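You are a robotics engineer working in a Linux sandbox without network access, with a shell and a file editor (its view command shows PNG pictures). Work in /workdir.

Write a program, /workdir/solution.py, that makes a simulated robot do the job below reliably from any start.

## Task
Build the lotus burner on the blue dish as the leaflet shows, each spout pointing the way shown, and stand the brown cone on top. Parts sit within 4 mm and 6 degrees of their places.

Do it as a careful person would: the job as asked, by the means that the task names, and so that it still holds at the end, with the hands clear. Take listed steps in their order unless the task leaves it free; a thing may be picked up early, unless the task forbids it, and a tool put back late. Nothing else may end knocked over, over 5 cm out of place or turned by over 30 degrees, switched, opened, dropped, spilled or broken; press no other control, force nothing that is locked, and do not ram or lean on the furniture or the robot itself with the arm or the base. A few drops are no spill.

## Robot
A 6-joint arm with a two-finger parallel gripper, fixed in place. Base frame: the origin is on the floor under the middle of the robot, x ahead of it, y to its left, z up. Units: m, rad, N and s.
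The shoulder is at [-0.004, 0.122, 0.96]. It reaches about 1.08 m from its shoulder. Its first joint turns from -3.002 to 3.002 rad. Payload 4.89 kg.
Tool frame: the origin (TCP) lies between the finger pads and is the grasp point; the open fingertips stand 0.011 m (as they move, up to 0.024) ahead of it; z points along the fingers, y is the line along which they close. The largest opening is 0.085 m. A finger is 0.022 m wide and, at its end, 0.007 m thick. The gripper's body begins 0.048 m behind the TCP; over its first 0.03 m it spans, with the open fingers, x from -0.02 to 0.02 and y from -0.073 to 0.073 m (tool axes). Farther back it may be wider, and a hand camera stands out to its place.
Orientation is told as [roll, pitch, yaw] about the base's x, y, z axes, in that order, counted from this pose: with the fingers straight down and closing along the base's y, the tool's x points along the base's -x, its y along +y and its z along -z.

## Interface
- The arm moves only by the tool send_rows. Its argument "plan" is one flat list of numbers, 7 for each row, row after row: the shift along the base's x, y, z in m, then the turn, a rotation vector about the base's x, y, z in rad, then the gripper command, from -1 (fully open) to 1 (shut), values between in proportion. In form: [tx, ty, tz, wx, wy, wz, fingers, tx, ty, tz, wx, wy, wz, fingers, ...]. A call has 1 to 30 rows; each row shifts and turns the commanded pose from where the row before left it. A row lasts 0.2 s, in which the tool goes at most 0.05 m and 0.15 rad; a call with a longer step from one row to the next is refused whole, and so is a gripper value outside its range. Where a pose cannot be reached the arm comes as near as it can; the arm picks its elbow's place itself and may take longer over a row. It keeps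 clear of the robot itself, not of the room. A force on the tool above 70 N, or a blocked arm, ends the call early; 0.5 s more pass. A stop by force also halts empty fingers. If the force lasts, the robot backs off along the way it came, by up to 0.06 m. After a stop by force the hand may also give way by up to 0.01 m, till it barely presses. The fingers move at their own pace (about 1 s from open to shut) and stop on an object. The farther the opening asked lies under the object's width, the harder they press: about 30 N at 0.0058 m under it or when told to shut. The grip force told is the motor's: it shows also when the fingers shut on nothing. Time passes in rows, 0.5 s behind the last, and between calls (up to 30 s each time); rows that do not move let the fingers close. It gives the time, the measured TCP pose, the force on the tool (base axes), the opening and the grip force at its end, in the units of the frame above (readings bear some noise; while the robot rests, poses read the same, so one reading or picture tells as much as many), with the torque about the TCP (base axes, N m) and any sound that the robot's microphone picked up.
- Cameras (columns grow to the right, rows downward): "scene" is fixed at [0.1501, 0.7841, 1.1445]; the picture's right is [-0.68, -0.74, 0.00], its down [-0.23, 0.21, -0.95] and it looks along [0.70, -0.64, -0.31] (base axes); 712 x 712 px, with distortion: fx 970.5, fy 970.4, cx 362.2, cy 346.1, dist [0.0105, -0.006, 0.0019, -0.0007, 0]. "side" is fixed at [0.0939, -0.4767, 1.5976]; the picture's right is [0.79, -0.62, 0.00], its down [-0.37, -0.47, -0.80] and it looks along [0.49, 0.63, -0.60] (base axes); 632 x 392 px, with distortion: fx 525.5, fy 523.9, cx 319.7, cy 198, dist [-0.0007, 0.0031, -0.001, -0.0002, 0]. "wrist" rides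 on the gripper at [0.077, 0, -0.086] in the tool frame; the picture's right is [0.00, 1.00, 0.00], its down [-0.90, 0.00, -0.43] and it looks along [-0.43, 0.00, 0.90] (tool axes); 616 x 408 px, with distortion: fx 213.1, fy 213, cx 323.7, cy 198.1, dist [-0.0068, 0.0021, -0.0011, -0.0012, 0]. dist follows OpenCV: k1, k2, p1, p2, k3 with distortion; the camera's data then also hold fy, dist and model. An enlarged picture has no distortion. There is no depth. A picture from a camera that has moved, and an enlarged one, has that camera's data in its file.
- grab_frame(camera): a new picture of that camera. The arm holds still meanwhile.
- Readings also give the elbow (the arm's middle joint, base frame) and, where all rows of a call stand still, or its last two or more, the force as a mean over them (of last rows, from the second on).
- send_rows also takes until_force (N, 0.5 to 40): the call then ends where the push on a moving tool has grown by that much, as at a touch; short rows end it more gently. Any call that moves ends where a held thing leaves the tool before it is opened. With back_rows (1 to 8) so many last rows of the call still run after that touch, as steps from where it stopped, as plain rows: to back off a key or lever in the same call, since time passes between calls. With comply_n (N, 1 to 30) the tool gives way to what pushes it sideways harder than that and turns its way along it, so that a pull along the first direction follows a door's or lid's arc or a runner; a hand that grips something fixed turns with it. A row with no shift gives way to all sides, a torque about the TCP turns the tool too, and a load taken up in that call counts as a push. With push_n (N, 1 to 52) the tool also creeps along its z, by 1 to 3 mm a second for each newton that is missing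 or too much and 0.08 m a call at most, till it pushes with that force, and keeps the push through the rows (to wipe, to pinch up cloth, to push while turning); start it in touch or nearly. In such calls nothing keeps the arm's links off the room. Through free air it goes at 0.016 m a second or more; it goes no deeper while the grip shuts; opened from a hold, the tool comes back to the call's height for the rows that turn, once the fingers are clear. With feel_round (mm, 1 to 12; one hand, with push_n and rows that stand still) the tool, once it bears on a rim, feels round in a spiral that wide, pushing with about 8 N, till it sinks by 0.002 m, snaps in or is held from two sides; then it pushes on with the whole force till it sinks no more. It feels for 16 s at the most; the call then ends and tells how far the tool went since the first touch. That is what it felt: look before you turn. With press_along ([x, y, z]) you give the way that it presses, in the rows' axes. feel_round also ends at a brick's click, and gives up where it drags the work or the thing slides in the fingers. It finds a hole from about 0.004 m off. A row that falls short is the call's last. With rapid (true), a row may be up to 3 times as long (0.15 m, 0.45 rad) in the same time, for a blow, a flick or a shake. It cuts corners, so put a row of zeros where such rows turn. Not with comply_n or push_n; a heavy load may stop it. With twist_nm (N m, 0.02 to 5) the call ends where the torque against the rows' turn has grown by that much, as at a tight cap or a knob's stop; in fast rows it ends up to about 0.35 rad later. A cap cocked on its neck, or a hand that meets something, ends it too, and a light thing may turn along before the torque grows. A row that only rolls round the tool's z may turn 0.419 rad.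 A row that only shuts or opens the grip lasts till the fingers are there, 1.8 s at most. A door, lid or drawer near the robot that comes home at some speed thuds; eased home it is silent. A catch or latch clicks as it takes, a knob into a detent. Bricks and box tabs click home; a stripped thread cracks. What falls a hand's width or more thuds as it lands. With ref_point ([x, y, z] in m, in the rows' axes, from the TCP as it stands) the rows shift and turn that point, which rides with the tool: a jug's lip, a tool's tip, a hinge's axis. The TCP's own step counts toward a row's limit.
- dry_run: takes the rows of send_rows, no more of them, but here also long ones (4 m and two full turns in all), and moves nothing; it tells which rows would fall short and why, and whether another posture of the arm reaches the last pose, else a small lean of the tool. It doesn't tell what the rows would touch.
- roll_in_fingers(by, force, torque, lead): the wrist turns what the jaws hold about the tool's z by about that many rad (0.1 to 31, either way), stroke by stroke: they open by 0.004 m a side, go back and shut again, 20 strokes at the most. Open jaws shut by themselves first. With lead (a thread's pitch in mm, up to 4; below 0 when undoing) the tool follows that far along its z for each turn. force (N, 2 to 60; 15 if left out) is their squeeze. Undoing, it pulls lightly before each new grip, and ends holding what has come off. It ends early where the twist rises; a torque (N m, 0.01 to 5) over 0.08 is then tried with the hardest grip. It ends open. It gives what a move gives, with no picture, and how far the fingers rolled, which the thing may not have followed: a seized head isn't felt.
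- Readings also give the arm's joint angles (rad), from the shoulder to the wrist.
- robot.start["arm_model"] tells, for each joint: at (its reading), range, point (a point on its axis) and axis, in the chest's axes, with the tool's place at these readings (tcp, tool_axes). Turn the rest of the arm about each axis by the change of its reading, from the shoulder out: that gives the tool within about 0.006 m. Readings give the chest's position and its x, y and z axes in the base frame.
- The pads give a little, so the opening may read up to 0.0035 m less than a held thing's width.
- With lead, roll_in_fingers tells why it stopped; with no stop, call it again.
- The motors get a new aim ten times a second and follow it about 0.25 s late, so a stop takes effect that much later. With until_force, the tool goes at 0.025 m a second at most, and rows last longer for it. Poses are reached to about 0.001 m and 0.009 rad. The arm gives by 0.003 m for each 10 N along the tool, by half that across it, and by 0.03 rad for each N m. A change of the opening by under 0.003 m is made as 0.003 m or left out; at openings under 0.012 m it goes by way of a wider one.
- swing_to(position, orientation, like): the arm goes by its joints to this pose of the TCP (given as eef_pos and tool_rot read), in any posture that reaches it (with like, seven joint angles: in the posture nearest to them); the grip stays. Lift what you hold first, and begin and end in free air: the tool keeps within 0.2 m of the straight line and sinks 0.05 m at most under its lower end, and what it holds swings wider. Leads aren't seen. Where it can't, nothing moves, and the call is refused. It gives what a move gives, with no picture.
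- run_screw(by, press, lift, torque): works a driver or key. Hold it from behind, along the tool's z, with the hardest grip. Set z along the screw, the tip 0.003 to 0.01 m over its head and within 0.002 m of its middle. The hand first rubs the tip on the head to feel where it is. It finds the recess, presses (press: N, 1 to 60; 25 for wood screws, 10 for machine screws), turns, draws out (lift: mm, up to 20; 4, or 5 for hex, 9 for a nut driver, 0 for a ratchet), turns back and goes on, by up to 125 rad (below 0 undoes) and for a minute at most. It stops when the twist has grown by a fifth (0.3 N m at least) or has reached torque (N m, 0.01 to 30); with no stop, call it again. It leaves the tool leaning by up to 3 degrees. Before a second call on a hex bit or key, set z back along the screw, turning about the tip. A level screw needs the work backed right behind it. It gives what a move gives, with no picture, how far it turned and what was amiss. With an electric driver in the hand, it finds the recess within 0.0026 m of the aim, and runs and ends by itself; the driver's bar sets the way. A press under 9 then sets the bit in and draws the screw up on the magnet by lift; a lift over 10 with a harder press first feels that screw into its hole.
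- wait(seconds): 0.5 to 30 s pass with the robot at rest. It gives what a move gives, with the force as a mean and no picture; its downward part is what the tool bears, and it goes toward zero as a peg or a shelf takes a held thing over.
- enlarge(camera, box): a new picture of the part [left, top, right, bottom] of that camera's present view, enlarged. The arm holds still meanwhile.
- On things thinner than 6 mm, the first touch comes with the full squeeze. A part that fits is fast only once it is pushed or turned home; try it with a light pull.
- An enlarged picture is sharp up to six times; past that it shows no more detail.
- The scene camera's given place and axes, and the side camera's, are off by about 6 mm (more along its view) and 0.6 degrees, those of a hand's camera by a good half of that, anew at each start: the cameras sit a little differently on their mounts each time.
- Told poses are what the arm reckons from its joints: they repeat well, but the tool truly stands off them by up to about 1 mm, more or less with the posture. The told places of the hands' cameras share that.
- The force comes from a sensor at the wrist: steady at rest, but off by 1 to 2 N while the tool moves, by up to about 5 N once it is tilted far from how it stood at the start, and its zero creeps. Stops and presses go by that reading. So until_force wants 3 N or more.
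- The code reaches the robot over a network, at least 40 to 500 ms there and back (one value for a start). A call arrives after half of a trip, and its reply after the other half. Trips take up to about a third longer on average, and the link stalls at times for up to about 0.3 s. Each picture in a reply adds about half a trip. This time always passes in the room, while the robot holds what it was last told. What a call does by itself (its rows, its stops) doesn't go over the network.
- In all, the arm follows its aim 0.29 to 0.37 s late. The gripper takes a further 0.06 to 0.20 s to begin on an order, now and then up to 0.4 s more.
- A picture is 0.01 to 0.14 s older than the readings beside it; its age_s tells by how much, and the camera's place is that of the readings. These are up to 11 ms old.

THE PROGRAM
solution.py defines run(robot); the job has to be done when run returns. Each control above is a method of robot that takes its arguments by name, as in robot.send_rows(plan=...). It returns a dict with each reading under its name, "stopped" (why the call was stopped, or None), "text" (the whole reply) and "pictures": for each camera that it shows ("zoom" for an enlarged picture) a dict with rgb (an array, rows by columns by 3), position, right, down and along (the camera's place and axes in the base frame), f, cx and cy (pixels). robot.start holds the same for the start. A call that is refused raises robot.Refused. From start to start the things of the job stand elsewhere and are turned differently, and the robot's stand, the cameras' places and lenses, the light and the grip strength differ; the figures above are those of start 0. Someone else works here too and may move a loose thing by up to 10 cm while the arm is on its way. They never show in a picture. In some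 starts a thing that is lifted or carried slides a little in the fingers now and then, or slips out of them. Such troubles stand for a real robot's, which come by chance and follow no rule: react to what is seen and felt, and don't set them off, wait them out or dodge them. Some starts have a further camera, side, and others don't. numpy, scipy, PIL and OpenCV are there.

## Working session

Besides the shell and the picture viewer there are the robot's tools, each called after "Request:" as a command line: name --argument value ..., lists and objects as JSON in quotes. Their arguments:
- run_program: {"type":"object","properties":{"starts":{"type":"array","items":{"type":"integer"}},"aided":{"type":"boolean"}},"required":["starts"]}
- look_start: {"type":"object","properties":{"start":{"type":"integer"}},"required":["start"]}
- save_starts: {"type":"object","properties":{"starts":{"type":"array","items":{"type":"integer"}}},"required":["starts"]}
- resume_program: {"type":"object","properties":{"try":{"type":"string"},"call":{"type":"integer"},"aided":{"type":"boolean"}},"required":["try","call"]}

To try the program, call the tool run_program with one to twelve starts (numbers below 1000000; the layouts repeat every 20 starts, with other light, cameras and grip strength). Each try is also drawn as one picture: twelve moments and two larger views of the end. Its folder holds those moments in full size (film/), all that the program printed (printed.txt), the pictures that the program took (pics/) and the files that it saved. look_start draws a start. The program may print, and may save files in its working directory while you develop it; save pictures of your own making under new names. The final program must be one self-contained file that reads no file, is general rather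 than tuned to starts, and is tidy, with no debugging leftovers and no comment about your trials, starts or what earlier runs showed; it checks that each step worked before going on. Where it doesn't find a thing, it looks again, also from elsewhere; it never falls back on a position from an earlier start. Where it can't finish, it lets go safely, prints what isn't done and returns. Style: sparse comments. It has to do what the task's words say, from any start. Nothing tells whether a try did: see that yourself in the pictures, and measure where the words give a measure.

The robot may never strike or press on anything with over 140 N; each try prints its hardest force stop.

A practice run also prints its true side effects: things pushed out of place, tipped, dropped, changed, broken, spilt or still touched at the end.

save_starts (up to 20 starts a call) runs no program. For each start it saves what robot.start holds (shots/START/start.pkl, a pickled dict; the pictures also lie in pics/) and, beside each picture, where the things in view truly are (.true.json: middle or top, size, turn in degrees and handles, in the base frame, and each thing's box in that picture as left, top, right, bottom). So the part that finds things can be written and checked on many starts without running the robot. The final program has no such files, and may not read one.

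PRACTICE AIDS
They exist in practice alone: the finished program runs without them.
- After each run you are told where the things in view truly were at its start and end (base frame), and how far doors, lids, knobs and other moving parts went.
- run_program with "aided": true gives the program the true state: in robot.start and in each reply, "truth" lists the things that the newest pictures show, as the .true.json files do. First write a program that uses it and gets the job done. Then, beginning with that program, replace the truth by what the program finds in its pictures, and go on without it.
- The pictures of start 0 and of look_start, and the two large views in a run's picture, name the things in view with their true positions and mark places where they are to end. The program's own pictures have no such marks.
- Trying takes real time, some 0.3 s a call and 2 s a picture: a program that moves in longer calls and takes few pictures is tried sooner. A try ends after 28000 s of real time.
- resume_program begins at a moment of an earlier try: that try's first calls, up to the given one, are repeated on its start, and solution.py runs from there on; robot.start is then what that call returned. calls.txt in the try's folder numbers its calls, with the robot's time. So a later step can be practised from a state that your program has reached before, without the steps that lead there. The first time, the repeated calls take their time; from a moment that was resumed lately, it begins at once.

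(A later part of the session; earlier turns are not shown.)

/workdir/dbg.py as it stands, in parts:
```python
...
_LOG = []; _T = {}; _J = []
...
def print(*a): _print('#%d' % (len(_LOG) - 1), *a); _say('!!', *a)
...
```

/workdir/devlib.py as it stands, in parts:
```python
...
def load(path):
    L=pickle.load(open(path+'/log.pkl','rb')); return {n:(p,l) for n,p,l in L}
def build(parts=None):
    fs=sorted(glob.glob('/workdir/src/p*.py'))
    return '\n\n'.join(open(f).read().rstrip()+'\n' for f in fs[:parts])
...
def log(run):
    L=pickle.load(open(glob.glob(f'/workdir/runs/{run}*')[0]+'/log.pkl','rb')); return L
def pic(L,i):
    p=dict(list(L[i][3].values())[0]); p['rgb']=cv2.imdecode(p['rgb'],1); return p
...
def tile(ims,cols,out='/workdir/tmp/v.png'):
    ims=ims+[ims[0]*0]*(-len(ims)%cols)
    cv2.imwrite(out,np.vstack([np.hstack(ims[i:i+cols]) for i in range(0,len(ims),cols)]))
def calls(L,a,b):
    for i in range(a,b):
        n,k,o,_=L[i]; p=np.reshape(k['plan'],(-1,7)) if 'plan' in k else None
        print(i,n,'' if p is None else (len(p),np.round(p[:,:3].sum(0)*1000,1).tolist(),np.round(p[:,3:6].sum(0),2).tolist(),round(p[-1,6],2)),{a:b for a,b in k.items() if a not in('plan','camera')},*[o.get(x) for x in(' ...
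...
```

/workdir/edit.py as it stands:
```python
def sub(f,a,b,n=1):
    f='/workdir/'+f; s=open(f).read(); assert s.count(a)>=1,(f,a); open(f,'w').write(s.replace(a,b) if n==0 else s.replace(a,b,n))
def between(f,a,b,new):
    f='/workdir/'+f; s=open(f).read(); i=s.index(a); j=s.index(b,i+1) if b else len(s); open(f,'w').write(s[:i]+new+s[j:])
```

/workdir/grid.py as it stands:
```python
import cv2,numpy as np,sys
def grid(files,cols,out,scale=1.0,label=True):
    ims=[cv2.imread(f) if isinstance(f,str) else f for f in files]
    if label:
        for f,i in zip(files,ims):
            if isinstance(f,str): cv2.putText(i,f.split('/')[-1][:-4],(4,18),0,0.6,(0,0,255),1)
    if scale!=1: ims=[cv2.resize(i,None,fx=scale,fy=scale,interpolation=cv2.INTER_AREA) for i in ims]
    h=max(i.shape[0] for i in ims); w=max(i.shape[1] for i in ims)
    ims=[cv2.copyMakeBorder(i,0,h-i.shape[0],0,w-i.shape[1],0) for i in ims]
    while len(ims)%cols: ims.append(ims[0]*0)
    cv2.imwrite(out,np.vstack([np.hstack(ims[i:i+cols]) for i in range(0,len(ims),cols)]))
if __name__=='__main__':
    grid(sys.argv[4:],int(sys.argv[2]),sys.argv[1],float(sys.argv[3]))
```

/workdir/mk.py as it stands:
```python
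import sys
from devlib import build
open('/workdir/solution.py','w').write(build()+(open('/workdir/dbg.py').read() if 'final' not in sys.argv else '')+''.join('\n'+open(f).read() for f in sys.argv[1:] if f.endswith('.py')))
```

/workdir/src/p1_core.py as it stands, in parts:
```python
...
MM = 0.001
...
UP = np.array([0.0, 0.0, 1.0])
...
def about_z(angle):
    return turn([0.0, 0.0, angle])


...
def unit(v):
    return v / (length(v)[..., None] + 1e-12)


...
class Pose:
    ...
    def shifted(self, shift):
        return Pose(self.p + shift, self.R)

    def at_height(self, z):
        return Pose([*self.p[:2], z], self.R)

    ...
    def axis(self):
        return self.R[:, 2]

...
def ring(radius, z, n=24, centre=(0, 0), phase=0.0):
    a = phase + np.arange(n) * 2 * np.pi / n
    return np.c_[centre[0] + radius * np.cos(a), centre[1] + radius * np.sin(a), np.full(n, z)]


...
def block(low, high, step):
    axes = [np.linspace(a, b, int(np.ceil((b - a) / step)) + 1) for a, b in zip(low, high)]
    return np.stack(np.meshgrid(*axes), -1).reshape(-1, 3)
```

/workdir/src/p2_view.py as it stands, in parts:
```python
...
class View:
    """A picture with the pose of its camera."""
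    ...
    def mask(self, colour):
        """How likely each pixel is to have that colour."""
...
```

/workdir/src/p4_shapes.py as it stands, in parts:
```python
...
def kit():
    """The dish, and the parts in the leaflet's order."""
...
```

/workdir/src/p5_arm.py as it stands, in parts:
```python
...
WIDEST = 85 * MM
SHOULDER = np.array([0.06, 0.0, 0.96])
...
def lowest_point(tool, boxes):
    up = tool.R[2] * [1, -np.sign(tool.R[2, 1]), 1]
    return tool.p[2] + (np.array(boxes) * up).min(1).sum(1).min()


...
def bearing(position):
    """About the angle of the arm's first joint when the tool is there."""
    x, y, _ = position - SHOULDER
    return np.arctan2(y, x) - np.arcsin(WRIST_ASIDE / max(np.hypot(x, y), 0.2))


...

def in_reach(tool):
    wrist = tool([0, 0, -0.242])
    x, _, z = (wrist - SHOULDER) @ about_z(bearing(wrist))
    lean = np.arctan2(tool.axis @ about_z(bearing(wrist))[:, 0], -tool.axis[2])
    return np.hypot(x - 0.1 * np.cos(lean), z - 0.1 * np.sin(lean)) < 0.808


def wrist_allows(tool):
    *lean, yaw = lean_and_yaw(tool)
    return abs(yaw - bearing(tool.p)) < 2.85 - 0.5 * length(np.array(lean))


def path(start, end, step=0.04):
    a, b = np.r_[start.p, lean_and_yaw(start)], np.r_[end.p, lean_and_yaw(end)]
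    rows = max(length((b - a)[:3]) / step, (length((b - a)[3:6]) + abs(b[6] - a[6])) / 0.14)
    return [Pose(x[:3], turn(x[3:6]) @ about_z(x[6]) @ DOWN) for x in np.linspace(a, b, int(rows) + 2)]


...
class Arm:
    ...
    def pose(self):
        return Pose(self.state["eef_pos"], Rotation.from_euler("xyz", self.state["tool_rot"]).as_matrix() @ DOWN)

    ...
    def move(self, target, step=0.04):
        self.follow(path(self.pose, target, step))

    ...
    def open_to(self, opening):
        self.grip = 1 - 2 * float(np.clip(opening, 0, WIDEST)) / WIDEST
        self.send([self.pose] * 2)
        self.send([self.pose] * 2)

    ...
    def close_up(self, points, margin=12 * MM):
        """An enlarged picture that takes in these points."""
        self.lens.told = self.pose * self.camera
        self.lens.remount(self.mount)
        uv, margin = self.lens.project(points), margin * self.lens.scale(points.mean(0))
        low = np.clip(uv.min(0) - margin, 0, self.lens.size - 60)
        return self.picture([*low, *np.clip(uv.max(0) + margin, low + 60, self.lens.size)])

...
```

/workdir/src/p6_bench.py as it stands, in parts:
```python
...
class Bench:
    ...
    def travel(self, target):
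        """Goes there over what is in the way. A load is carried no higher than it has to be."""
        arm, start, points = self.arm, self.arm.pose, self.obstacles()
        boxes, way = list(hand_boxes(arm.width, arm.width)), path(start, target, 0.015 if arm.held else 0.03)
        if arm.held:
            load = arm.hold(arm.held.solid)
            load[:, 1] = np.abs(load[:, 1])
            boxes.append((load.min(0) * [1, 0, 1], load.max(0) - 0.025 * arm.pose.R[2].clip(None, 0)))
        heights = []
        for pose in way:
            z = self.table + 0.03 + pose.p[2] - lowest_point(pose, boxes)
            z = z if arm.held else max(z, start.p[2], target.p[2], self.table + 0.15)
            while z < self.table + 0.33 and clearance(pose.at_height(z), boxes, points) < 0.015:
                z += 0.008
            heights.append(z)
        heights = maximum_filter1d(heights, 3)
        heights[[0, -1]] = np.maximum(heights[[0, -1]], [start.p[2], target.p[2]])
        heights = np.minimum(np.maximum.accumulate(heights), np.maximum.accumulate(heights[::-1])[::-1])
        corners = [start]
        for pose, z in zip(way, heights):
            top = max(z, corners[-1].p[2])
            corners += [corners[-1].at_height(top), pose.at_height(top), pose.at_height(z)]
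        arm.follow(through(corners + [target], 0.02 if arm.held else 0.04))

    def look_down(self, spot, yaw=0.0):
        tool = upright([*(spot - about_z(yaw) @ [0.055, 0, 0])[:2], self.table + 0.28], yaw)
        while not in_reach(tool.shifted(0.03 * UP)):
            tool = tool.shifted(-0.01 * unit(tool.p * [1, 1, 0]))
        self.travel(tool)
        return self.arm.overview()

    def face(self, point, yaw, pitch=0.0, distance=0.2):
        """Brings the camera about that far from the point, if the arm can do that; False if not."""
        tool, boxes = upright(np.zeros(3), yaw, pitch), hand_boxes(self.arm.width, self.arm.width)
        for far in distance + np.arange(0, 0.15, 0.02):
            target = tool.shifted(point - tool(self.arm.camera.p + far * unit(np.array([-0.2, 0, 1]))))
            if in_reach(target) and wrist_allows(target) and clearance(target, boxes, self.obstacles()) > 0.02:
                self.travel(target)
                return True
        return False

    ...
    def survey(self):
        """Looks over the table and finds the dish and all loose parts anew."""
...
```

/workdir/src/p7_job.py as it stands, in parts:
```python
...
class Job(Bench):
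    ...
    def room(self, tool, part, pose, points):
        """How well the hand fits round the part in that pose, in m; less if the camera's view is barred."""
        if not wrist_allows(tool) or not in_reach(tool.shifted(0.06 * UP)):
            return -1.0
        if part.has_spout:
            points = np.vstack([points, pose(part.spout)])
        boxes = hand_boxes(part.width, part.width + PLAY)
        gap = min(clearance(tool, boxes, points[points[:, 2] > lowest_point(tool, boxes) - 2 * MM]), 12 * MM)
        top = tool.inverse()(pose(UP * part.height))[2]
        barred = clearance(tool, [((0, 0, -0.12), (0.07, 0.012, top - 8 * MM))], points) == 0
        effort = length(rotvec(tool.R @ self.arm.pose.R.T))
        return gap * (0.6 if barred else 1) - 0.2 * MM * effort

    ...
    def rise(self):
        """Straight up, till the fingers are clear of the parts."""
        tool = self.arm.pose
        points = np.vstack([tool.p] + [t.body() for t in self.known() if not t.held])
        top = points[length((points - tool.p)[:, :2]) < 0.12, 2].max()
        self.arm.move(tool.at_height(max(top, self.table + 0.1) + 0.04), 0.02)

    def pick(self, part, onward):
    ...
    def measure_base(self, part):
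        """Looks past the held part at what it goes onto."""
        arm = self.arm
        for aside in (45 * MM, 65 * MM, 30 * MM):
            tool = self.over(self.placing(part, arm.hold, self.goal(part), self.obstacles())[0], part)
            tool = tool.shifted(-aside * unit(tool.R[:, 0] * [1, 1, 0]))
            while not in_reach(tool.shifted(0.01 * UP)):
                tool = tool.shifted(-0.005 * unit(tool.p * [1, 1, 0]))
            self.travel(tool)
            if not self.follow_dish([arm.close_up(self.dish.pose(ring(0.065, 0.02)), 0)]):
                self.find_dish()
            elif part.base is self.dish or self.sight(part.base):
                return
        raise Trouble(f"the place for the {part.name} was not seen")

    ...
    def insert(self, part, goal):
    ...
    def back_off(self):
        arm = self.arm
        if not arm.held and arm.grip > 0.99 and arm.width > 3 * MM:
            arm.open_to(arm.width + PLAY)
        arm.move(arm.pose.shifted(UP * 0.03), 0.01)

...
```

```bash
cd /workdir && python3 - <<'E'
from edit import *
sub('src/p6_bench.py','''            z = self.table + 0.03 + pose.p[2] - lowest_point(pose, boxes)
            z = z if arm.held else max(z, start.p[2], target.p[2], self.table + 0.15)
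''','''            low = self.table + 0.03 + pose.p[2] - lowest_point(pose, boxes)
            z = low if arm.held else max(low, start.p[2], target.p[2], self.table + 0.15)
            while z > low and not in_reach(pose.at_height(z + 0.02)):
                z -= 0.008
''')
E
cat > x2.py <<'E'
def _data(robot):
    j = Job(robot); arm = j.arm
    j.rise(); j.survey()
    rng = np.random.default_rng(int(abs(j.dish.pose.p[0]) * 1e5))
    dropped = []
    for part in [j.parts[i] for i in rng.permutation(7)]:
        try:
            j.rise(); j.pick(part, False)
            arm.move(arm.pose.shifted(UP * 55 * MM), 0.008)
            d = (j.dish.pose.p - part.pose.p) * [1, 1, 0]
            f = rng.choice([0.0, 0.3, 0.3, 0.8])
            if f: j.travel(arm.pose.shifted(d * f + UP * 0.02))
            arm.held, part.held, part.pose = None, False, None
            step = unit(d) * 0.02
            g = 1 - 2 * (arm.width + 0.006) / WIDEST
            robot.send_rows(plan=[*step, 0, 0, 0, 1] + [*step, 0, 0, 0, g] + [*(step * 0.3), 0, 0, 0, g])
            arm.state = robot.wait(seconds=2.0); arm.grip = g
            j.rise(); arm.open_to(WIDEST)
            j.look_down(arm.pose.p)
            t = [t for n, t in _T.items() if n.startswith(part.name.split()[0])][0]
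            c = np.array(t['centre']); n0 = len(_LOG)
            for yaw, pitch in ((0, -0.3), (1.7, 0), (-1.7, 0), (0, 0.3)):
                if j.face(c, yaw, pitch, 0.22): arm.close_up(c + ring(0.5 * part.height + 0.02, 0))
            t = [t for n, t in _T.items() if n.startswith(part.name.split()[0])][0]
            print('DROP', part.name, f, t['centre'], t.get('tilt'), [i for i in range(n0, len(_LOG)) if _LOG[i][3]])
            j.fixtures[part.name] = np.array(t['centre']) + block([-0.02] * 3, [0.02] * 3, 0.01)
        except Trouble as e:
            print(e); j.back_off()
    for y in (0, 0.11, 0.24, -0.28, -0.13): j.look_down(j.dish.pose.p + [0, y, 0])
_run = _data
_final = lambda: None
E
python3 mk.py x2.py
```

```text
(no output)
```

Request:
run_program --starts '[126,131,132,133,134,135]' --aided true

```text
start 126: the program ran to its end; ended at 19 s after 13 calls; force stops 0; side effects: none; picture: runs/011_start126/film.png
truly, at the start (base frame, m): short brass stem middle [0.88, 0.15, 0.763], turned 64.0 degrees; green leaf bowl middle [0.825, -0.252, 0.755], turned 168.0 degrees; medium brass stem middle [0.766, 0.178, 0.781], turned 84.0 degrees; yellow leaf bowl middle [0.72, -0.15, 0.755], turned 163.0 degrees; long brass stem middle [0.811, 0.174, 0.799], turned 84.0 degrees; pink leaf bowl middle [0.608, -0.173, 0.755], turned 108.0 degrees; brown smoke-fall cone middle [0.788, 0.125, 0.761], turned 92.0 degrees; blue pond dish middle [0.784, 0.011, 0.754], turned -96.0 degrees
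truly, at the end (base frame, m): short brass stem middle [0.88, 0.15, 0.763], turned 64.0 degrees; green leaf bowl middle [0.825, -0.252, 0.755], turned 168.0 degrees; medium brass stem middle [0.766, 0.178, 0.781], turned 84.0 degrees; yellow leaf bowl middle [0.72, -0.15, 0.755], turned 163.0 degrees; long brass stem middle [0.811, 0.174, 0.799], turned 84.0 degrees; pink leaf bowl middle [0.608, -0.173, 0.755], turned 108.0 degrees; brown smoke-fall cone middle [0.788, 0.125, 0.761], turned 92.0 degrees; burner leaflet middle [0.994, -0.01, 0.873], turned -96.0 degrees; blue pond dish middle [0.784, 0.011, 0.754], turned -96.0 degrees
truly, parts that move: sampler box lid flap turns from 90 (shut) to 0 (open) degrees: 0 at the start, 0 to 0 on the way, 0 at the end; sampler box lid turns from 90 (shut) to 0 (open) degrees: 0 at the start, 0 to 0 on the way, 0 at the end; sampler box left lid wing turns from 90 (shut) to 0 (open) degrees: 0 at the start, 0 to 0 on the way, 0 at the end; sampler box right lid wing turns from 90 (shut) to 0 (open) degrees: 0 at the start, 0 to 0 on the way, 0 at the end; sampler box back wall turns from 90 (shut) to 0 (open) degrees: -0 at the start, -0 to -0 on the way, -0 at the end; sampler box left back ear turns from 90 (shut) to 0 (open) degrees: 0 at the start, 0 to 0 on the way, 0 at the end; sampler box right back ear turns from 90 (shut) to 0 (open) degrees: 0 at the start, 0 to 0 on the way, 0 at the end
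Traceback (most recent call last):
  File "solution.py", line 1242, in run
    try: _run(_Rec(robot))
         ~~~~^^^^^^^^^^^^^
  File "solution.py", line 1250, in _data
    j.rise(); j.survey()
              ~~~~~~~~^^
  File "solution.py", line 1196, in f
    r = old(s, *a, **k); after(s, a, r, pre); return r
  File "solution.py", line 826, in survey
    self.calibrate(views)
    ~~~~~~~~~~~~~~^^^^^^^
  File "solution.py", line 1196, in f
    r = old(s, *a, **k); after(s, a, r, pre); return r
  File "solution.py", line 788, in calibrate
    if self.face(middle, yaw, pitch, distance):
       ~~~~~~~~~^^^^^^^^^^^^^^^^^^^^^^^^^^^^^^
  File "solution.py", line 705, in face
    self.travel(target)
    ~~~~~~~~~~~^^^^^^^^
  File "solution.py", line 690, in travel
    arm.follow(through(corners + [target], 0.02 if arm.held else 0.04))
    ~~~~~~~~~~^^^^^^^^^^^^^^^^^^^^^^^^^^^^^^^^^^^^^^^^^^^^^^^^^^^^^^^^^
  File "solution.py", line 600, in follow
    if not self.send(poses):
           ~~~~~~~~~^^^^^^^
  File "solution.py", line 583, in send
    raise Trouble("the arm fell short")
<run_path>.Trouble: the arm fell short
#13 cpu 2 calls 14

start 131: the program ran to its end; ended at 427 s after 255 calls; force stops 0; side effects: none; picture: runs/011_start131/film.png
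truly, at the start (base frame, m): short brass stem middle [0.582, 0.135, 0.763], turned -53.0 degrees; green leaf bowl middle [0.648, 0.037, 0.755], turned 62.0 degrees; medium brass stem middle [0.69, 0.352, 0.781], turned 90.0 degrees; yellow leaf bowl middle [0.712, -0.075, 0.755], turned -84.0 degrees; long brass stem middle [0.735, 0.352, 0.799], turned 90.0 degrees; pink leaf bowl middle [0.609, 0.313, 0.755], turned -172.0 degrees; brown smoke-fall cone middle [0.561, 0.186, 0.761], turned -150.0 degrees
truly, at the end (base frame, m): short brass stem middle [0.597, 0.122, 0.746], turned -38.0 degrees; green leaf bowl middle [0.661, 0.081, 0.756], turned 40.0 degrees; medium brass stem middle [0.708, 0.293, 0.759], turned 18.0 degrees; yellow leaf bowl middle [0.74, 0.165, 0.776], turned -86.0 degrees; long brass stem middle [0.682, 0.175, 0.763], turned 1.0 degrees; pink leaf bowl middle [0.612, 0.333, 0.766], turned 10.0 degrees; brown smoke-fall cone middle [0.584, 0.224, 0.761], turned -149.0 degrees; blue pond dish middle [0.726, 0.187, 0.754], turned -90.0 degrees; burner leaflet middle [0.937, 0.181, 0.873], turned -90.0 degrees; sampler box lid flap middle [0.703, -0.186, 0.741], turned to 0.0 degrees (shut 90.0, open 0.0); sampler box lid middle [0.703, -0.288, 0.741], turned to 0.0 degrees (shut 90.0, open 0.0); sampler box left lid wing middle [0.602, -0.285, 0.741], turned to 0.0 degrees (shut 90.0, open 0.0)
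truly, parts that move: sampler box lid flap turns from 90 (shut) to 0 (open) degrees: 0 at the start, 0 to 0 on the way, 0 at the end; sampler box lid turns from 90 (shut) to 0 (open) degrees: 0 at the start, 0 to 0 on the way, 0 at the end; sampler box left lid wing turns from 90 (shut) to 0 (open) degrees: 0 at the start, 0 to 0 on the way, 0 at the end; sampler box right lid wing turns from 90 (shut) to 0 (open) degrees: 0 at the start, 0 to 0 on the way, 0 at the end; sampler box back wall turns from 90 (shut) to 0 (open) degrees: -0 at the start, -0 to -0 on the way, -0 at the end; sampler box left back ear turns from 90 (shut) to 0 (open) degrees: 0 at the start, 0 to 0 on the way, 0 at the end; sampler box right back ear turns from 90 (shut) to 0 (open) degrees: 0 at the start, 0 to 0 on the way, 0 at the end; sampler box left side turns from 90 (shut) to 0 (open) degrees: 0 at the start, 0 to 0 on the way, 0 at the end
#62 DROP short stem 0.0 [0.597, 0.122, 0.746] 90 [56, 58, 60, 62]
#91 DROP yellow bowl 0.8 [0.741, 0.165, 0.776] 28 [85, 87, 89, 91]
#123 DROP pink bowl 0.3 [0.612, 0.333, 0.766] 75 [117, 119, 121, 123]
#151 DROP medium stem 0.0 [0.708, 0.293, 0.76] 69 [145, 147, 149, 151]
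#183 DROP long stem 0.8 [0.682, 0.175, 0.763] 82 [177, 179, 181, 183]
#214 DROP brown cone 0.0 [0.584, 0.224, 0.761] 0 [208, 210, 212, 214]
#245 DROP green bowl 0.0 [0.661, 0.081, 0.756] 47 [239, 241, 243, 245]
#255 cpu 18 calls 256

start 132: the program ran to its end; ended at 388 s after 227 calls; force stops 0; side effects: none; picture: runs/011_start132/film.png
truly, at the start (base frame, m): short brass stem middle [0.739, 0.33, 0.763], turned 142.0 degrees; green leaf bowl middle [0.584, -0.02, 0.755], turned 41.0 degrees; medium brass stem middle [0.671, 0.375, 0.781], turned 90.0 degrees; yellow leaf bowl middle [0.741, 0.042, 0.755], turned -87.0 degrees; long brass stem middle [0.716, 0.375, 0.799], turned 90.0 degrees; pink leaf bowl middle [0.553, 0.293, 0.755], turned -2.0 degrees; brown smoke-fall cone middle [0.642, 0.331, 0.761], turned 93.0 degrees; blue pond dish middle [0.705, 0.21, 0.754], turned -90.0 degrees; burner leaflet middle [0.907, 0.214, 0.873], turned -91.0 degrees
truly, at the end (base frame, m): short brass stem middle [0.695, 0.338, 0.746], turned 135.0 degrees; green leaf bowl middle [0.638, 0.104, 0.756], turned 16.0 degrees; medium brass stem middle [0.719, 0.278, 0.765], turned -165.0 degrees; yellow leaf bowl middle [0.732, 0.109, 0.756], turned -103.0 degrees; long brass stem middle [0.72, 0.219, 0.768], turned 151.0 degrees; pink leaf bowl middle [0.618, 0.258, 0.757], turned -39.0 degrees; brown smoke-fall cone middle [0.579, 0.322, 0.761], turned 95.0 degrees; blue pond dish middle [0.705, 0.21, 0.754], turned -90.0 degrees; burner leaflet middle [0.907, 0.214, 0.873], turned -91.0 degrees; sampler box lid flap middle [0.678, -0.163, 0.741], turned to 0.0 degrees (shut 90.0, open 0.0); sampler box lid middle [0.677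, -0.264, 0.741], turned to 0.0 degrees (shut 90.0, open 0.0); sampler box left lid wing middle [0.576, -0.26, 0.741], turned to 0.0 degrees (shut 90.0, open 0.0)
truly, parts that move: sampler box lid flap turns from 90 (shut) to 0 (open) degrees: 0 at the start, 0 to 0 on the way, 0 at the end; sampler box lid turns from 90 (shut) to 0 (open) degrees: 0 at the start, 0 to 0 on the way, 0 at the end; sampler box left lid wing turns from 90 (shut) to 0 (open) degrees: 0 at the start, 0 to 0 on the way, 0 at the end; sampler box right lid wing turns from 90 (shut) to 0 (open) degrees: 0 at the start, 0 to 0 on the way, 0 at the end; sampler box back wall turns from 90 (shut) to 0 (open) degrees: -0 at the start, -0 to -0 on the way, -0 at the end; sampler box left back ear turns from 90 (shut) to 0 (open) degrees: 0 at the start, 0 to 0 on the way, 0 at the end; sampler box right back ear turns from 90 (shut) to 0 (open) degrees: 0 at the start, 0 to 0 on the way, 0 at the end
#54 DROP pink bowl 0.3 [0.618, 0.258, 0.757] 5 [48, 50, 52, 54]
#89 DROP green bowl 0.3 [0.638, 0.104, 0.756] 47 [83, 85, 87, 89]
#117 DROP short stem 0.0 [0.695, 0.338, 0.746] 90 [111, 113, 115, 117]
#152 DROP yellow bowl 0.3 [0.732, 0.109, 0.756] 17 [146, 148, 150, 152]
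#182 DROP medium stem 0.3 [0.721, 0.277, 0.765] 105 [176, 178, 180, 182]
#211 DROP long stem 0.3 [0.72, 0.219, 0.768] 77 [205, 207, 209, 211]
#216 the brown cone is not where it was
#227 cpu 17 calls 228

start 133: the program ran to its end; ended at 418 s after 245 calls; force stops 0; side effects: none; picture: runs/011_start133/film.png
truly, at the start (base frame, m): short brass stem middle [0.649, 0.12, 0.763], turned -154.0 degrees; green leaf bowl middle [0.642, -0.179, 0.755], turned 57.0 degrees; medium brass stem middle [0.727, 0.256, 0.781], turned 88.0 degrees; yellow leaf bowl middle [0.616, 0.23, 0.755], turned -128.0 degrees; long brass stem middle [0.772, 0.254, 0.799], turned 88.0 degrees; pink leaf bowl middle [0.789, -0.097, 0.755], turned -113.0 degrees; brown smoke-fall cone middle [0.612, -0.011, 0.761], turned 62.0 degrees; blue pond dish middle [0.756, 0.09, 0.754], turned -92.0 degrees
truly, at the end (base frame, m): short brass stem middle [0.71, 0.101, 0.755], turned -115.0 degrees; green leaf bowl middle [0.685, -0.055, 0.756], turned 36.0 degrees; medium brass stem middle [0.734, 0.218, 0.781], turned 76.0 degrees; yellow leaf bowl middle [0.626, 0.19, 0.755], turned -141.0 degrees; long brass stem middle [0.763, 0.148, 0.771], turned -8.0 degrees; pink leaf bowl middle [0.75, -0.126, 0.754], turned 156.0 degrees; brown smoke-fall cone middle [0.596, 0.159, 0.748], turned 75.0 degrees; blue pond dish middle [0.756, 0.09, 0.754], turned -92.0 degrees; burner leaflet middle [0.966, 0.082, 0.873], turned -92.0 degrees; sampler box lid flap middle [0.717, -0.282, 0.741], turned to 0.0 degrees (shut 90.0, open 0.0); sampler box lid middle [0.713, -0.383, 0.741], turned to 0.0 degrees (shut 90.0, open 0.0); sampler box left lid wing middle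 [0.612, -0.377, 0.741], turned to 0.0 degrees (shut 90.0, open 0.0)
truly, parts that move: sampler box lid flap turns from 90 (shut) to 0 (open) degrees: 0 at the start, 0 to 0 on the way, 0 at the end; sampler box lid turns from 90 (shut) to 0 (open) degrees: 0 at the start, 0 to 0 on the way, 0 at the end; sampler box left lid wing turns from 90 (shut) to 0 (open) degrees: 0 at the start, 0 to 0 on the way, 0 at the end; sampler box right lid wing turns from 90 (shut) to 0 (open) degrees: 0 at the start, 0 to 0 on the way, 0 at the end; sampler box back wall turns from 90 (shut) to 0 (open) degrees: -0 at the start, -0 to -0 on the way, -0 at the end; sampler box left back ear turns from 90 (shut) to 0 (open) degrees: 0 at the start, 0 to 0 on the way, 0 at the end; sampler box right back ear turns from 90 (shut) to 0 (open) degrees: 0 at the start, 0 to 0 on the way, 0 at the end; sampler box left side turns from 90 (shut) to 0 (open) degrees: 0 at the start, 0 to 0 on the way, 0 at the end
#54 DROP brown cone 0.3 [0.596, 0.159, 0.749] 100 [48, 50, 52, 54]
#82 DROP yellow bowl 0.0 [0.626, 0.19, 0.755] 53 [76, 78, 80, 82]
#111 DROP long stem 0.3 [0.763, 0.148, 0.771] 85 [105, 107, 109, 111]
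#143 DROP green bowl 0.3 [0.685, -0.055, 0.756] 47 [137, 139, 141, 143]
#174 DROP medium stem 0.0 [0.734, 0.218, 0.781] 0 [168, 170, 172, 174]
#202 DROP short stem 0.0 [0.71, 0.101, 0.755] 90 [196, 198, 200, 202]
#235 DROP pink bowl 0.3 [0.75, -0.126, 0.754] 60 [229, 231, 233, 235]
#245 cpu 17 calls 246

start 134: the program ran to its end; ended at 484 s after 247 calls; force stops 0; side effects: none; picture: runs/011_start134/film.png
truly, at the start (base frame, m): short brass stem middle [0.493, 0.459, 0.763], turned 155.0 degrees; green leaf bowl middle [0.525, -0.004, 0.755], turned -26.0 degrees; medium brass stem middle [0.605, 0.433, 0.781], turned 95.0 degrees; yellow leaf bowl middle [0.795, 0.005, 0.755], turned -36.0 degrees; long brass stem middle [0.65, 0.437, 0.799], turned 95.0 degrees; pink leaf bowl middle [0.615, 0.118, 0.755], turned 120.0 degrees; brown smoke-fall cone middle [0.531, 0.17, 0.761], turned 166.0 degrees
truly, at the end (base frame, m): 
truly, parts that move: sampler box lid flap turns from 90 (shut) to 0 (open) degrees: 0 at the start, 0 to 0 on the way, 0 at the end; sampler box left lid wing turns from 90 (shut) to 0 (open) degrees: 0 at the start, 0 to 0 on the way, 0 at the end; sampler box lid turns from 90 (shut) to 0 (open) degrees: 0 at the start, 0 to 0 on the way, 0 at the end; sampler box right lid wing turns from 90 (shut) to 0 (open) degrees: 0 at the start, 0 to 0 on the way, 0 at the end; sampler box left back ear turns from 90 (shut) to 0 (open) degrees: 0 at the start, 0 to 0 on the way, 0 at the end; sampler box back wall turns from 90 (shut) to 0 (open) degrees: -0 at the start, -0 to -0 on the way, -0 at the end; sampler box right back ear turns from 90 (shut) to 0 (open) degrees: 0 at the start, 0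 to 0 on the way, 0 at the end
#54 DROP brown cone 0.8 [0.651, 0.269, 0.79] 0 [48, 50, 52, 54]
#89 DROP yellow bowl 0.3 [0.755, 0.084, 0.83] 0 [83, 85, 87, 89]
#117 DROP short stem 0.0 [0.493, 0.459, 0.763] 0 [111, 113, 115, 117]
#149 DROP pink bowl 0.8 [0.615, 0.118, 0.755] 0 [143, 145, 147, 149]
#178 DROP long stem 0.8 [0.65, 0.437, 0.799] 0 [172, 174, 176, 178]
#207 DROP medium stem 0.3 [0.605, 0.433, 0.781] 0 [201, 203, 205, 207]
#237 DROP green bowl 0.3 [0.525, -0.004, 0.755] 0 [231, 233, 235, 237]
#247 cpu 17 calls 248

start 135: the program ran to its end; ended at 404 s after 238 calls; force stops 0; side effects: none; picture: runs/011_start135/film.png
truly, at the start (base frame, m): short brass stem middle [0.6, 0.082, 0.763], turned -170.0 degrees; green leaf bowl middle [0.501, 0.218, 0.755], turned -21.0 degrees; medium brass stem middle [0.617, 0.372, 0.781], turned 91.0 degrees; yellow leaf bowl middle [0.543, 0.008, 0.755], turned -58.0 degrees; long brass stem middle [0.662, 0.373, 0.799], turned 91.0 degrees; pink leaf bowl middle [0.634, -0.032, 0.755], turned -47.0 degrees; brown smoke-fall cone middle [0.64, 0.324, 0.761], turned 132.0 degrees; blue pond dish middle [0.656, 0.208, 0.754], turned -89.0 degrees
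truly, at the end (base frame, m): short brass stem middle [0.662, 0.158, 0.755], turned 163.0 degrees; green leaf bowl middle [0.559, 0.172, 0.756], turned -67.0 degrees; medium brass stem middle [0.64, 0.306, 0.761], turned 70.0 degrees; yellow leaf bowl middle [0.619, 0.084, 0.755], turned -42.0 degrees; long brass stem middle [0.66, 0.3, 0.799], turned 116.0 degrees; pink leaf bowl middle [0.635, 0.18, 0.771], turned 23.0 degrees; brown smoke-fall cone middle [0.693, 0.203, 0.757], turned 57.0 degrees; blue pond dish middle [0.656, 0.208, 0.754], turned -89.0 degrees; burner leaflet middle [0.864, 0.213, 0.873], turned -89.0 degrees; sampler box lid flap middle [0.641, -0.166, 0.741], turned to 0.0 degrees (shut 90.0, open 0.0); sampler box lid middle [0.643, -0.267, 0.741], turned to 0.0 degrees (shut 90.0, open 0.0); sampler box left lid wing middle [0.542, -0.267, 0.741], turned to 0.0 degrees (shut 90.0, open 0.0)
truly, parts that move: sampler box lid flap turns from 90 (shut) to 0 (open) degrees: 0 at the start, 0 to 0 on the way, 0 at the end; sampler box lid turns from 90 (shut) to 0 (open) degrees: 0 at the start, 0 to 0 on the way, 0 at the end; sampler box left lid wing turns from 90 (shut) to 0 (open) degrees: 0 at the start, 0 to 0 on the way, 0 at the end; sampler box right lid wing turns from 90 (shut) to 0 (open) degrees: 0 at the start, 0 to 0 on the way, 0 at the end; sampler box back wall turns from 90 (shut) to 0 (open) degrees: -0 at the start, -0 to -0 on the way, -0 at the end; sampler box left back ear turns from 90 (shut) to 0 (open) degrees: 0 at the start, 0 to 0 on the way, 0 at the end; sampler box right back ear turns from 90 (shut) to 0 (open) degrees: 0 at the start, 0 to 0 on the way, 0 at the end
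#51 DROP long stem 0.3 [0.66, 0.299, 0.799] 0 [45, 47, 49, 51]
#80 DROP brown cone 0.8 [0.693, 0.203, 0.757] 100 [74, 76, 78, 80]
#109 DROP short stem 0.3 [0.661, 0.158, 0.755] 90 [103, 105, 107, 109]
#138 DROP yellow bowl 0.3 [0.619, 0.084, 0.755] 53 [132, 134, 136, 138]
#170 DROP pink bowl 0.8 [0.635, 0.18, 0.771] 61 [164, 166, 168, 170]
#199 DROP green bowl 0.3 [0.559, 0.172, 0.756] 47 [193, 195, 197, 199]
#214 heard: thud
#228 DROP medium stem 0.3 [0.64, 0.306, 0.761] 66 [222, 224, 226, 228]
#238 cpu 17 calls 239
```

```bash
cd /workdir; python3 - <<'E'
import sys; sys.path.insert(0,'/workdir')
from devlib import *
exec(build())
L=log('011_start126'); calls(L,11,len(L)); print(np.reshape(L[13][1]['plan'],(-1,7))[:,:6].cumsum(0)*1000); print(L[13][2]['text'][:900])
print(L[11][2]['text'][:700])
L=log('011_start134'); calls(L,38,56); 
for i in (38,42,44,47,49,51,53,82,84,86): 
    print(i,L[i][2].get('joint angles'),L[i][2].get('elbow'))
E
```

```text
11 send_rows (6, [0.4, 150.7, 0.3], [-0.0, -0.0, -0.0], np.float64(-1.0)) {} 16.5 [0.7229, -0.1226, 1.0204] [0.2, -0.1, 0.2] 0.0853 0.1 None
12 enlarge  {'box': [123, 0, 517, 261]} None
13 send_rows (13, [145.9, 122.2, -128.2], [-0.0, 0.3, -0.0], np.float64(-1.0)) {} 19.1 [0.8544, -0.0115, 1.0202] [-0.3, 0.2, 1.1] 0.0853 0.1 None
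[[  18.24   15.27    0.     -0.25   37.75   -0.21]
 [  36.47   30.54    0.     -0.52   75.5    -0.42]
 [  54.71   45.81    0.     -0.79  113.25   -0.64]
 [  72.94   61.08    0.     -1.07  151.     -0.85]
 [  91.18   76.36    0.     -1.36  188.75   -1.06]
 [ 109.41   91.63    0.     -1.66  226.5    -1.26]
 [ 127.65  106.9     0.     -1.97  264.25   -1.47]
 [ 145.88  122.17    0.     -2.29  302.     -1.67]
 [ 145.88  122.17  -20.     -2.29  302.     -1.67]
 [ 145.88  122.17  -40.     -2.29  302.     -1.67]
 [ 145.88  122.17  -69.41   -2.29  302.     -1.67]
 [ 145.88  122.17  -98.82   -2.29  302.     -1.67]
 [ 145.88  122.17 -128.23   -2.29  302.     -1.67]]
time_s: 19.1
eef_pos: [0.8544, -0.0115, 1.0202]
tool_rot: [-0.003, 0.267, -0.005]
contact_force: [-0.3, 0.2, 1.1]
torque: [-0.01, -0.08, 0.01]
width: 0.0853
gripper_force: 0.1
joint angles: [-0.169, 1.141, 0.0, 0.056, 0.934, 1.618, -0.159]
elbow: [0.442, -0.058, 1.1371]
out of reach, approached as far as the arm can: row 8 (row 8: joint 3 at its end (1 is at the shoulder); short by 0.019 m and 0.035 rad)
joints allow a turn about the tool's z of: [3.142, -2.793]
chest position: [-0.0001, 0.0002, 0.9599]
chest axes: [[1.0, 0.0001, 0.0], [-0.0001, 1.0, 0.0], [0.0, 0.0, 1.0]]
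time_s: 16.5
eef_pos: [0.7229, -0.1226, 1.0204]
tool_rot: [0.002, -0.002, 0.002]
contact_force: [0.2, -0.1, 0.2]
torque: [0.02, 0.0, -0.01]
width: 0.0853
gripper_force: 0.1
joint angles: [-0.384, 0.431, 0.0, 1.356, 1.787, 1.569, -0.386]
elbow: [0.2271, -0.06, 1.3461]
joints allow a turn about the tool's z of: [3.316, -2.618]
chest position: [-0.0001, 0.0002, 0.9599]
chest axes: [[1.0, 0.0001, 0.0], [-0.0001, 1.0, 0.0], [0.0, 0.0, 1.0]]
38 send_rows (7, [0.0, 0.0, 55.0], [0.0, 0.0, 0.0], np.float64(1.0)) {} 74.5 [0.5305, 0.1703, 0.8348] [0.0, -0.3, -0.5] 0.0185 37.7 None
39 send_rows (12, [99.5, 81.0, 20.0], [0.0, 0.0, 0.0], np.float64(1.0)) {} 77.9 [0.6309, 0.252, 0.8549] [-0.1, -0.1, -0.6] 0.0185 38.0 None
40 send_rows (3, [35.7, 29.0, 0.0], [0.0, 0.0, 0.0], np.float64(0.42)) {} 79.5 [0.666, 0.2804, 0.8542] [0.0, -0.6, -0.5] 0.0248 0.1 None
41 wait  {'seconds': 2.0} 82.3 [0.666, 0.2803, 0.8544] [0.2, -0.3, -0.4] 0.0248 0.0 None
42 send_rows (3, [0.0, 0.0, 40.0], [0.0, 0.0, 0.0], np.float64(0.42)) {} 83.8 [0.6667, 0.2808, 0.8948] [-0.2, -0.6, -0.6] 0.0248 0.1 None
43 send_rows (1, [0.0, 0.0, 0.0], [0.0, 0.0, 0.0], np.float64(-1.0)) {} 85.9 [0.6668, 0.2808, 0.8946] [-0.2, -0.6, -0.2] 0.0853 0.1 None
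44 send_rows (1, [0.0, 0.0, 0.0], [0.0, 0.0, 0.0], np.float64(-1.0)) {} 87.0 [0.6668, 0.2808, 0.8946] [0.3, -0.3, -0.3] 0.0853 0.0 None
45 send_rows (17, [-55.0, 0.0, 125.7], [0.0, 0.0, -1.7], np.float64(-1.0)) {} 91.4 [0.6118, 0.2807, 1.0199] [0.1, -0.4, -0.2] 0.0853 0.2 None
46 enlarge  {'box': [123, 0, 517, 261]} None
47 send_rows (7, [33.8, -11.1, -96.8], [-0.0, -0.3, -0.0], np.float64(-1.0)) {} 94.2 [0.6455, 0.2695, 0.9229] [0.0, -0.8, 0.4] 0.0853 0.1 None
48 enlarge  {'box': [270, 86, 375, 185]} None
49 send_rows (16, [0.5, 33.3, -4.2], [-0.25, 0.3, 1.68], np.float64(-1.0)) {} 99.0 [0.6459, 0.3027, 0.9188] [-0.2, -0.3, -0.1] 0.0853 0.1 None
50 enlarge  {'box': [269, 84, 374, 190]} None
51 send_rows (25, [1.3, -67.6, 0.0], [-0.01, -0.0, -3.4], np.float64(-1.0)) {} 105.4 [0.6474, 0.2351, 0.9187] [0.2, -0.2, 0.0] 0.0853 0.1 None
52 enlarge  {'box': [270, 85, 375, 191]} None
53 send_rows (16, [74.3, 34.5, -15.8], [0.25, 0.29, 1.67], np.float64(-1.0)) {} 110.1 [0.7227, 0.2693, 0.9038] [0.7, -0.1, -0.5] 0.0853 0.0 None
54 enlarge  {'box': [269, 84, 374, 191]} None
55 send_rows (3, [0.0, 0.0, 40.0], [0.0, 0.0, 0.0], np.float64(-1.0)) {} 112.1 [0.723, 0.2694, 0.9431] [0.4, -0.2, -0.6] 0.0853 0.1 None
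38 [0.077, 0.286, 0.0, 2.121, 2.407, 1.571, -1.628] [0.179, 0.016, 1.368]
42 [0.232, 0.524, 0.0, 1.557, 2.082, 1.571, -1.473] [0.2651, 0.0561, 1.3281]
44 [0.232, 0.524, 0.0, 1.557, 2.08, 1.571, -1.473] [0.2651, 0.0561, 1.3281]
47 [0.251, 0.367, 0.0, 1.833, 2.487, 1.646, 0.241] [0.206, 0.0451, 1.357]
49 [0.272, 0.48, 0.0, 1.555, 2.032, 1.571, -1.424] [0.2468, 0.06, 1.337]
51 [0.164, 0.422, 0.0, 1.646, 2.065, 1.562, 1.859] [0.2311, 0.035, 1.348]
53 [0.178, 0.768, 0.0, 1.066, 1.545, 1.515, 0.173] [0.3489, 0.059, 1.2661]
82 [-0.08, 0.408, 0.0, 1.653, 2.358, 1.55, -0.072] [0.2291, -0.0061, 1.35]
84 [-0.026, 0.531, 0.0, 1.368, 1.899, 1.566, -1.73] [0.2749, 0.0018, 1.327]
86 [-0.122, 0.515, 0.0, 1.393, 1.913, 1.571, 1.578] [0.269, -0.0191, 1.3301]
```

View /workdir/runs/011_start134/film.png

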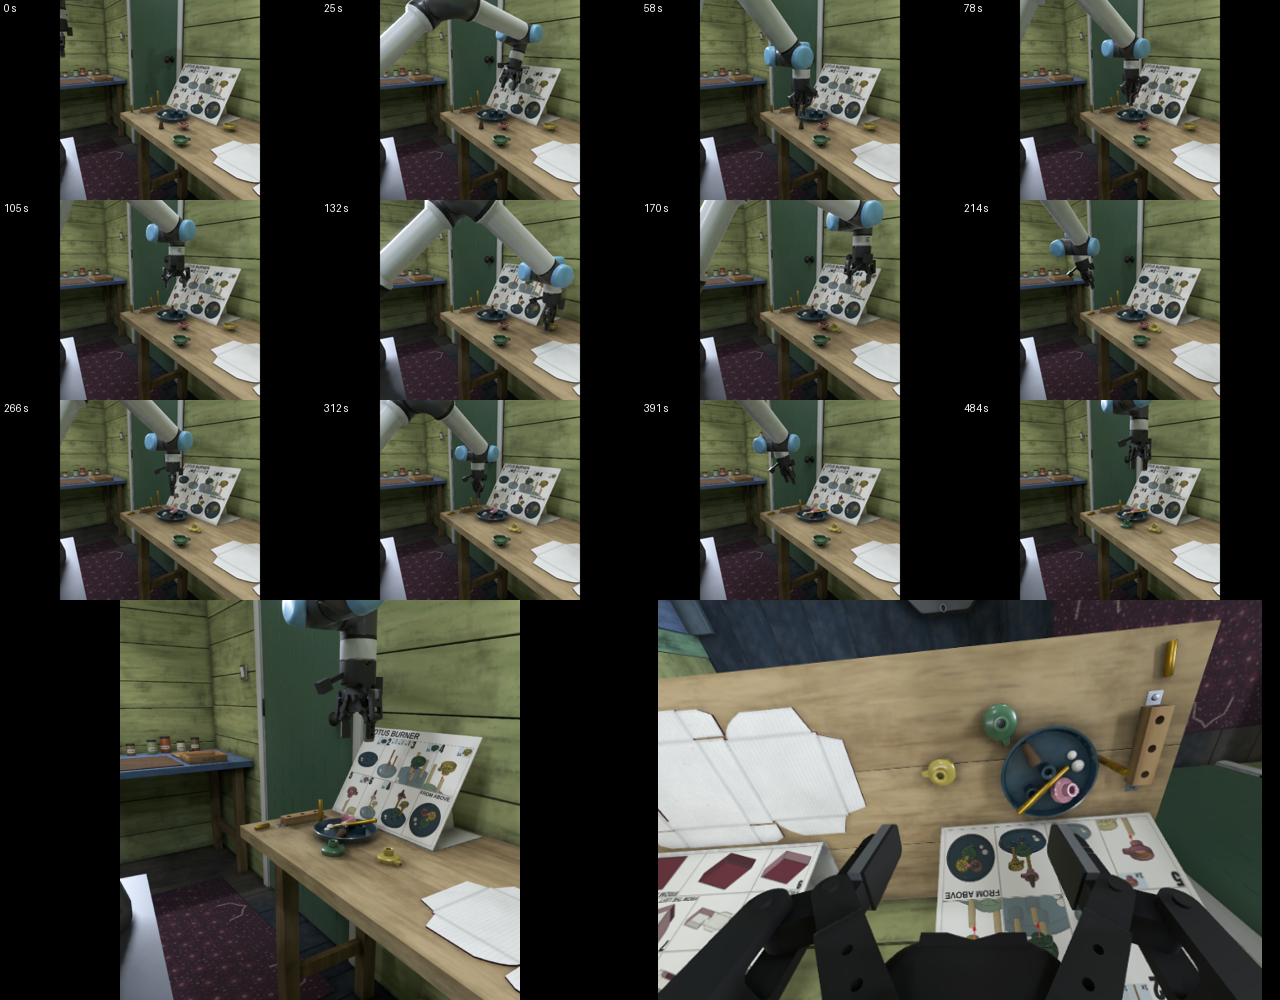

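```bash
cd /workdir && python3 - <<'E'
from edit import *
between('src/p5_arm.py','def in_reach(tool):','def wrist_allows','''def headroom(tool):
    """How far the arm could lift the tool from there; below 0 if it is out of reach."""
    wrist = tool([0, 0, -0.242])
    x, _, z = (wrist - SHOULDER) @ about_z(bearing(wrist))
    lean = np.arctan2(tool.axis @ about_z(bearing(wrist))[:, 0], -tool.axis[2])
    return np.sqrt(max(0.808 ** 2 - (x - 0.1 * np.cos(lean)) ** 2, 0)) - abs(z - 0.1 * np.sin(lean))


''')
between('src/p6_bench.py','''        heights = []
''','''            while z < self.table + 0.33''','''        heights = []
        for pose, ceiling in zip(way, minimum_filter1d([pose.p[2] + headroom(pose) - 0.01 for pose in way], 5)):
            z = self.table + 0.03 + pose.p[2] - lowest_point(pose, boxes)
            z = z if arm.held else max(z, min(max(start.p[2], target.p[2], self.table + 0.15), ceiling))
''')
sub('src/p6_bench.py','while not in_reach(tool.shifted(0.03 * UP)):','while headroom(tool) < 0.03:')
sub('src/p6_bench.py','if in_reach(target) and wrist','if headroom(target) > 0.01 and wrist')
sub('src/p7_job.py','not in_reach(tool.shifted(0.06 * UP))','headroom(tool) < 0.06')
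sub('src/p7_job.py','while not in_reach(tool.shifted(0.01 * UP)):','while headroom(tool) < 0.01:')
E
grep -n in_reach src/*.py; cat > drops.py <<'E'
import re
from devlib import *
def drops(runs='011'):
    for d in sorted(glob.glob(f'/workdir/runs/{runs}*')):
        L=pickle.load(open(d+'/log.pkl','rb'))
        for l in open(d+'/printed.txt'):
            m=re.search(r'DROP (\w+ \w+) (\S+) (\[.*?\]) (\S+) (\[.*\])',l)
            if m: yield d[-3:],L,m[1],np.array(eval(m[3])),eval(m[4]),eval(m[5])
E
cat > tmp/a.py <<'E'
import sys; sys.path.insert(0,'/workdir')
from drops import *
exec(build())
ims=[]
for s,L,name,c,tilt,idx in drops():
    if s=='134' or sys.argv[1] not in name: continue
    for i in idx[:2]:
        v=View(pic(L,i)); col=[p for p in kit()[1] if p.name==name][0].colour
        a=cv2.resize(v.rgb[:,:,::-1].astype(np.uint8),(300,260)); cv2.putText(a,f'{s} {tilt}',(4,16),0,0.5,(0,0,255),1)
        ims+= [a,cv2.resize(np.dstack([(v.mask(col)*255).astype(np.uint8)]*3),(300,260))][:2 if i==idx[0] else 1]
tile(ims,6)
E
python3 tmp/a.py stem
```

```text
(no output)
```

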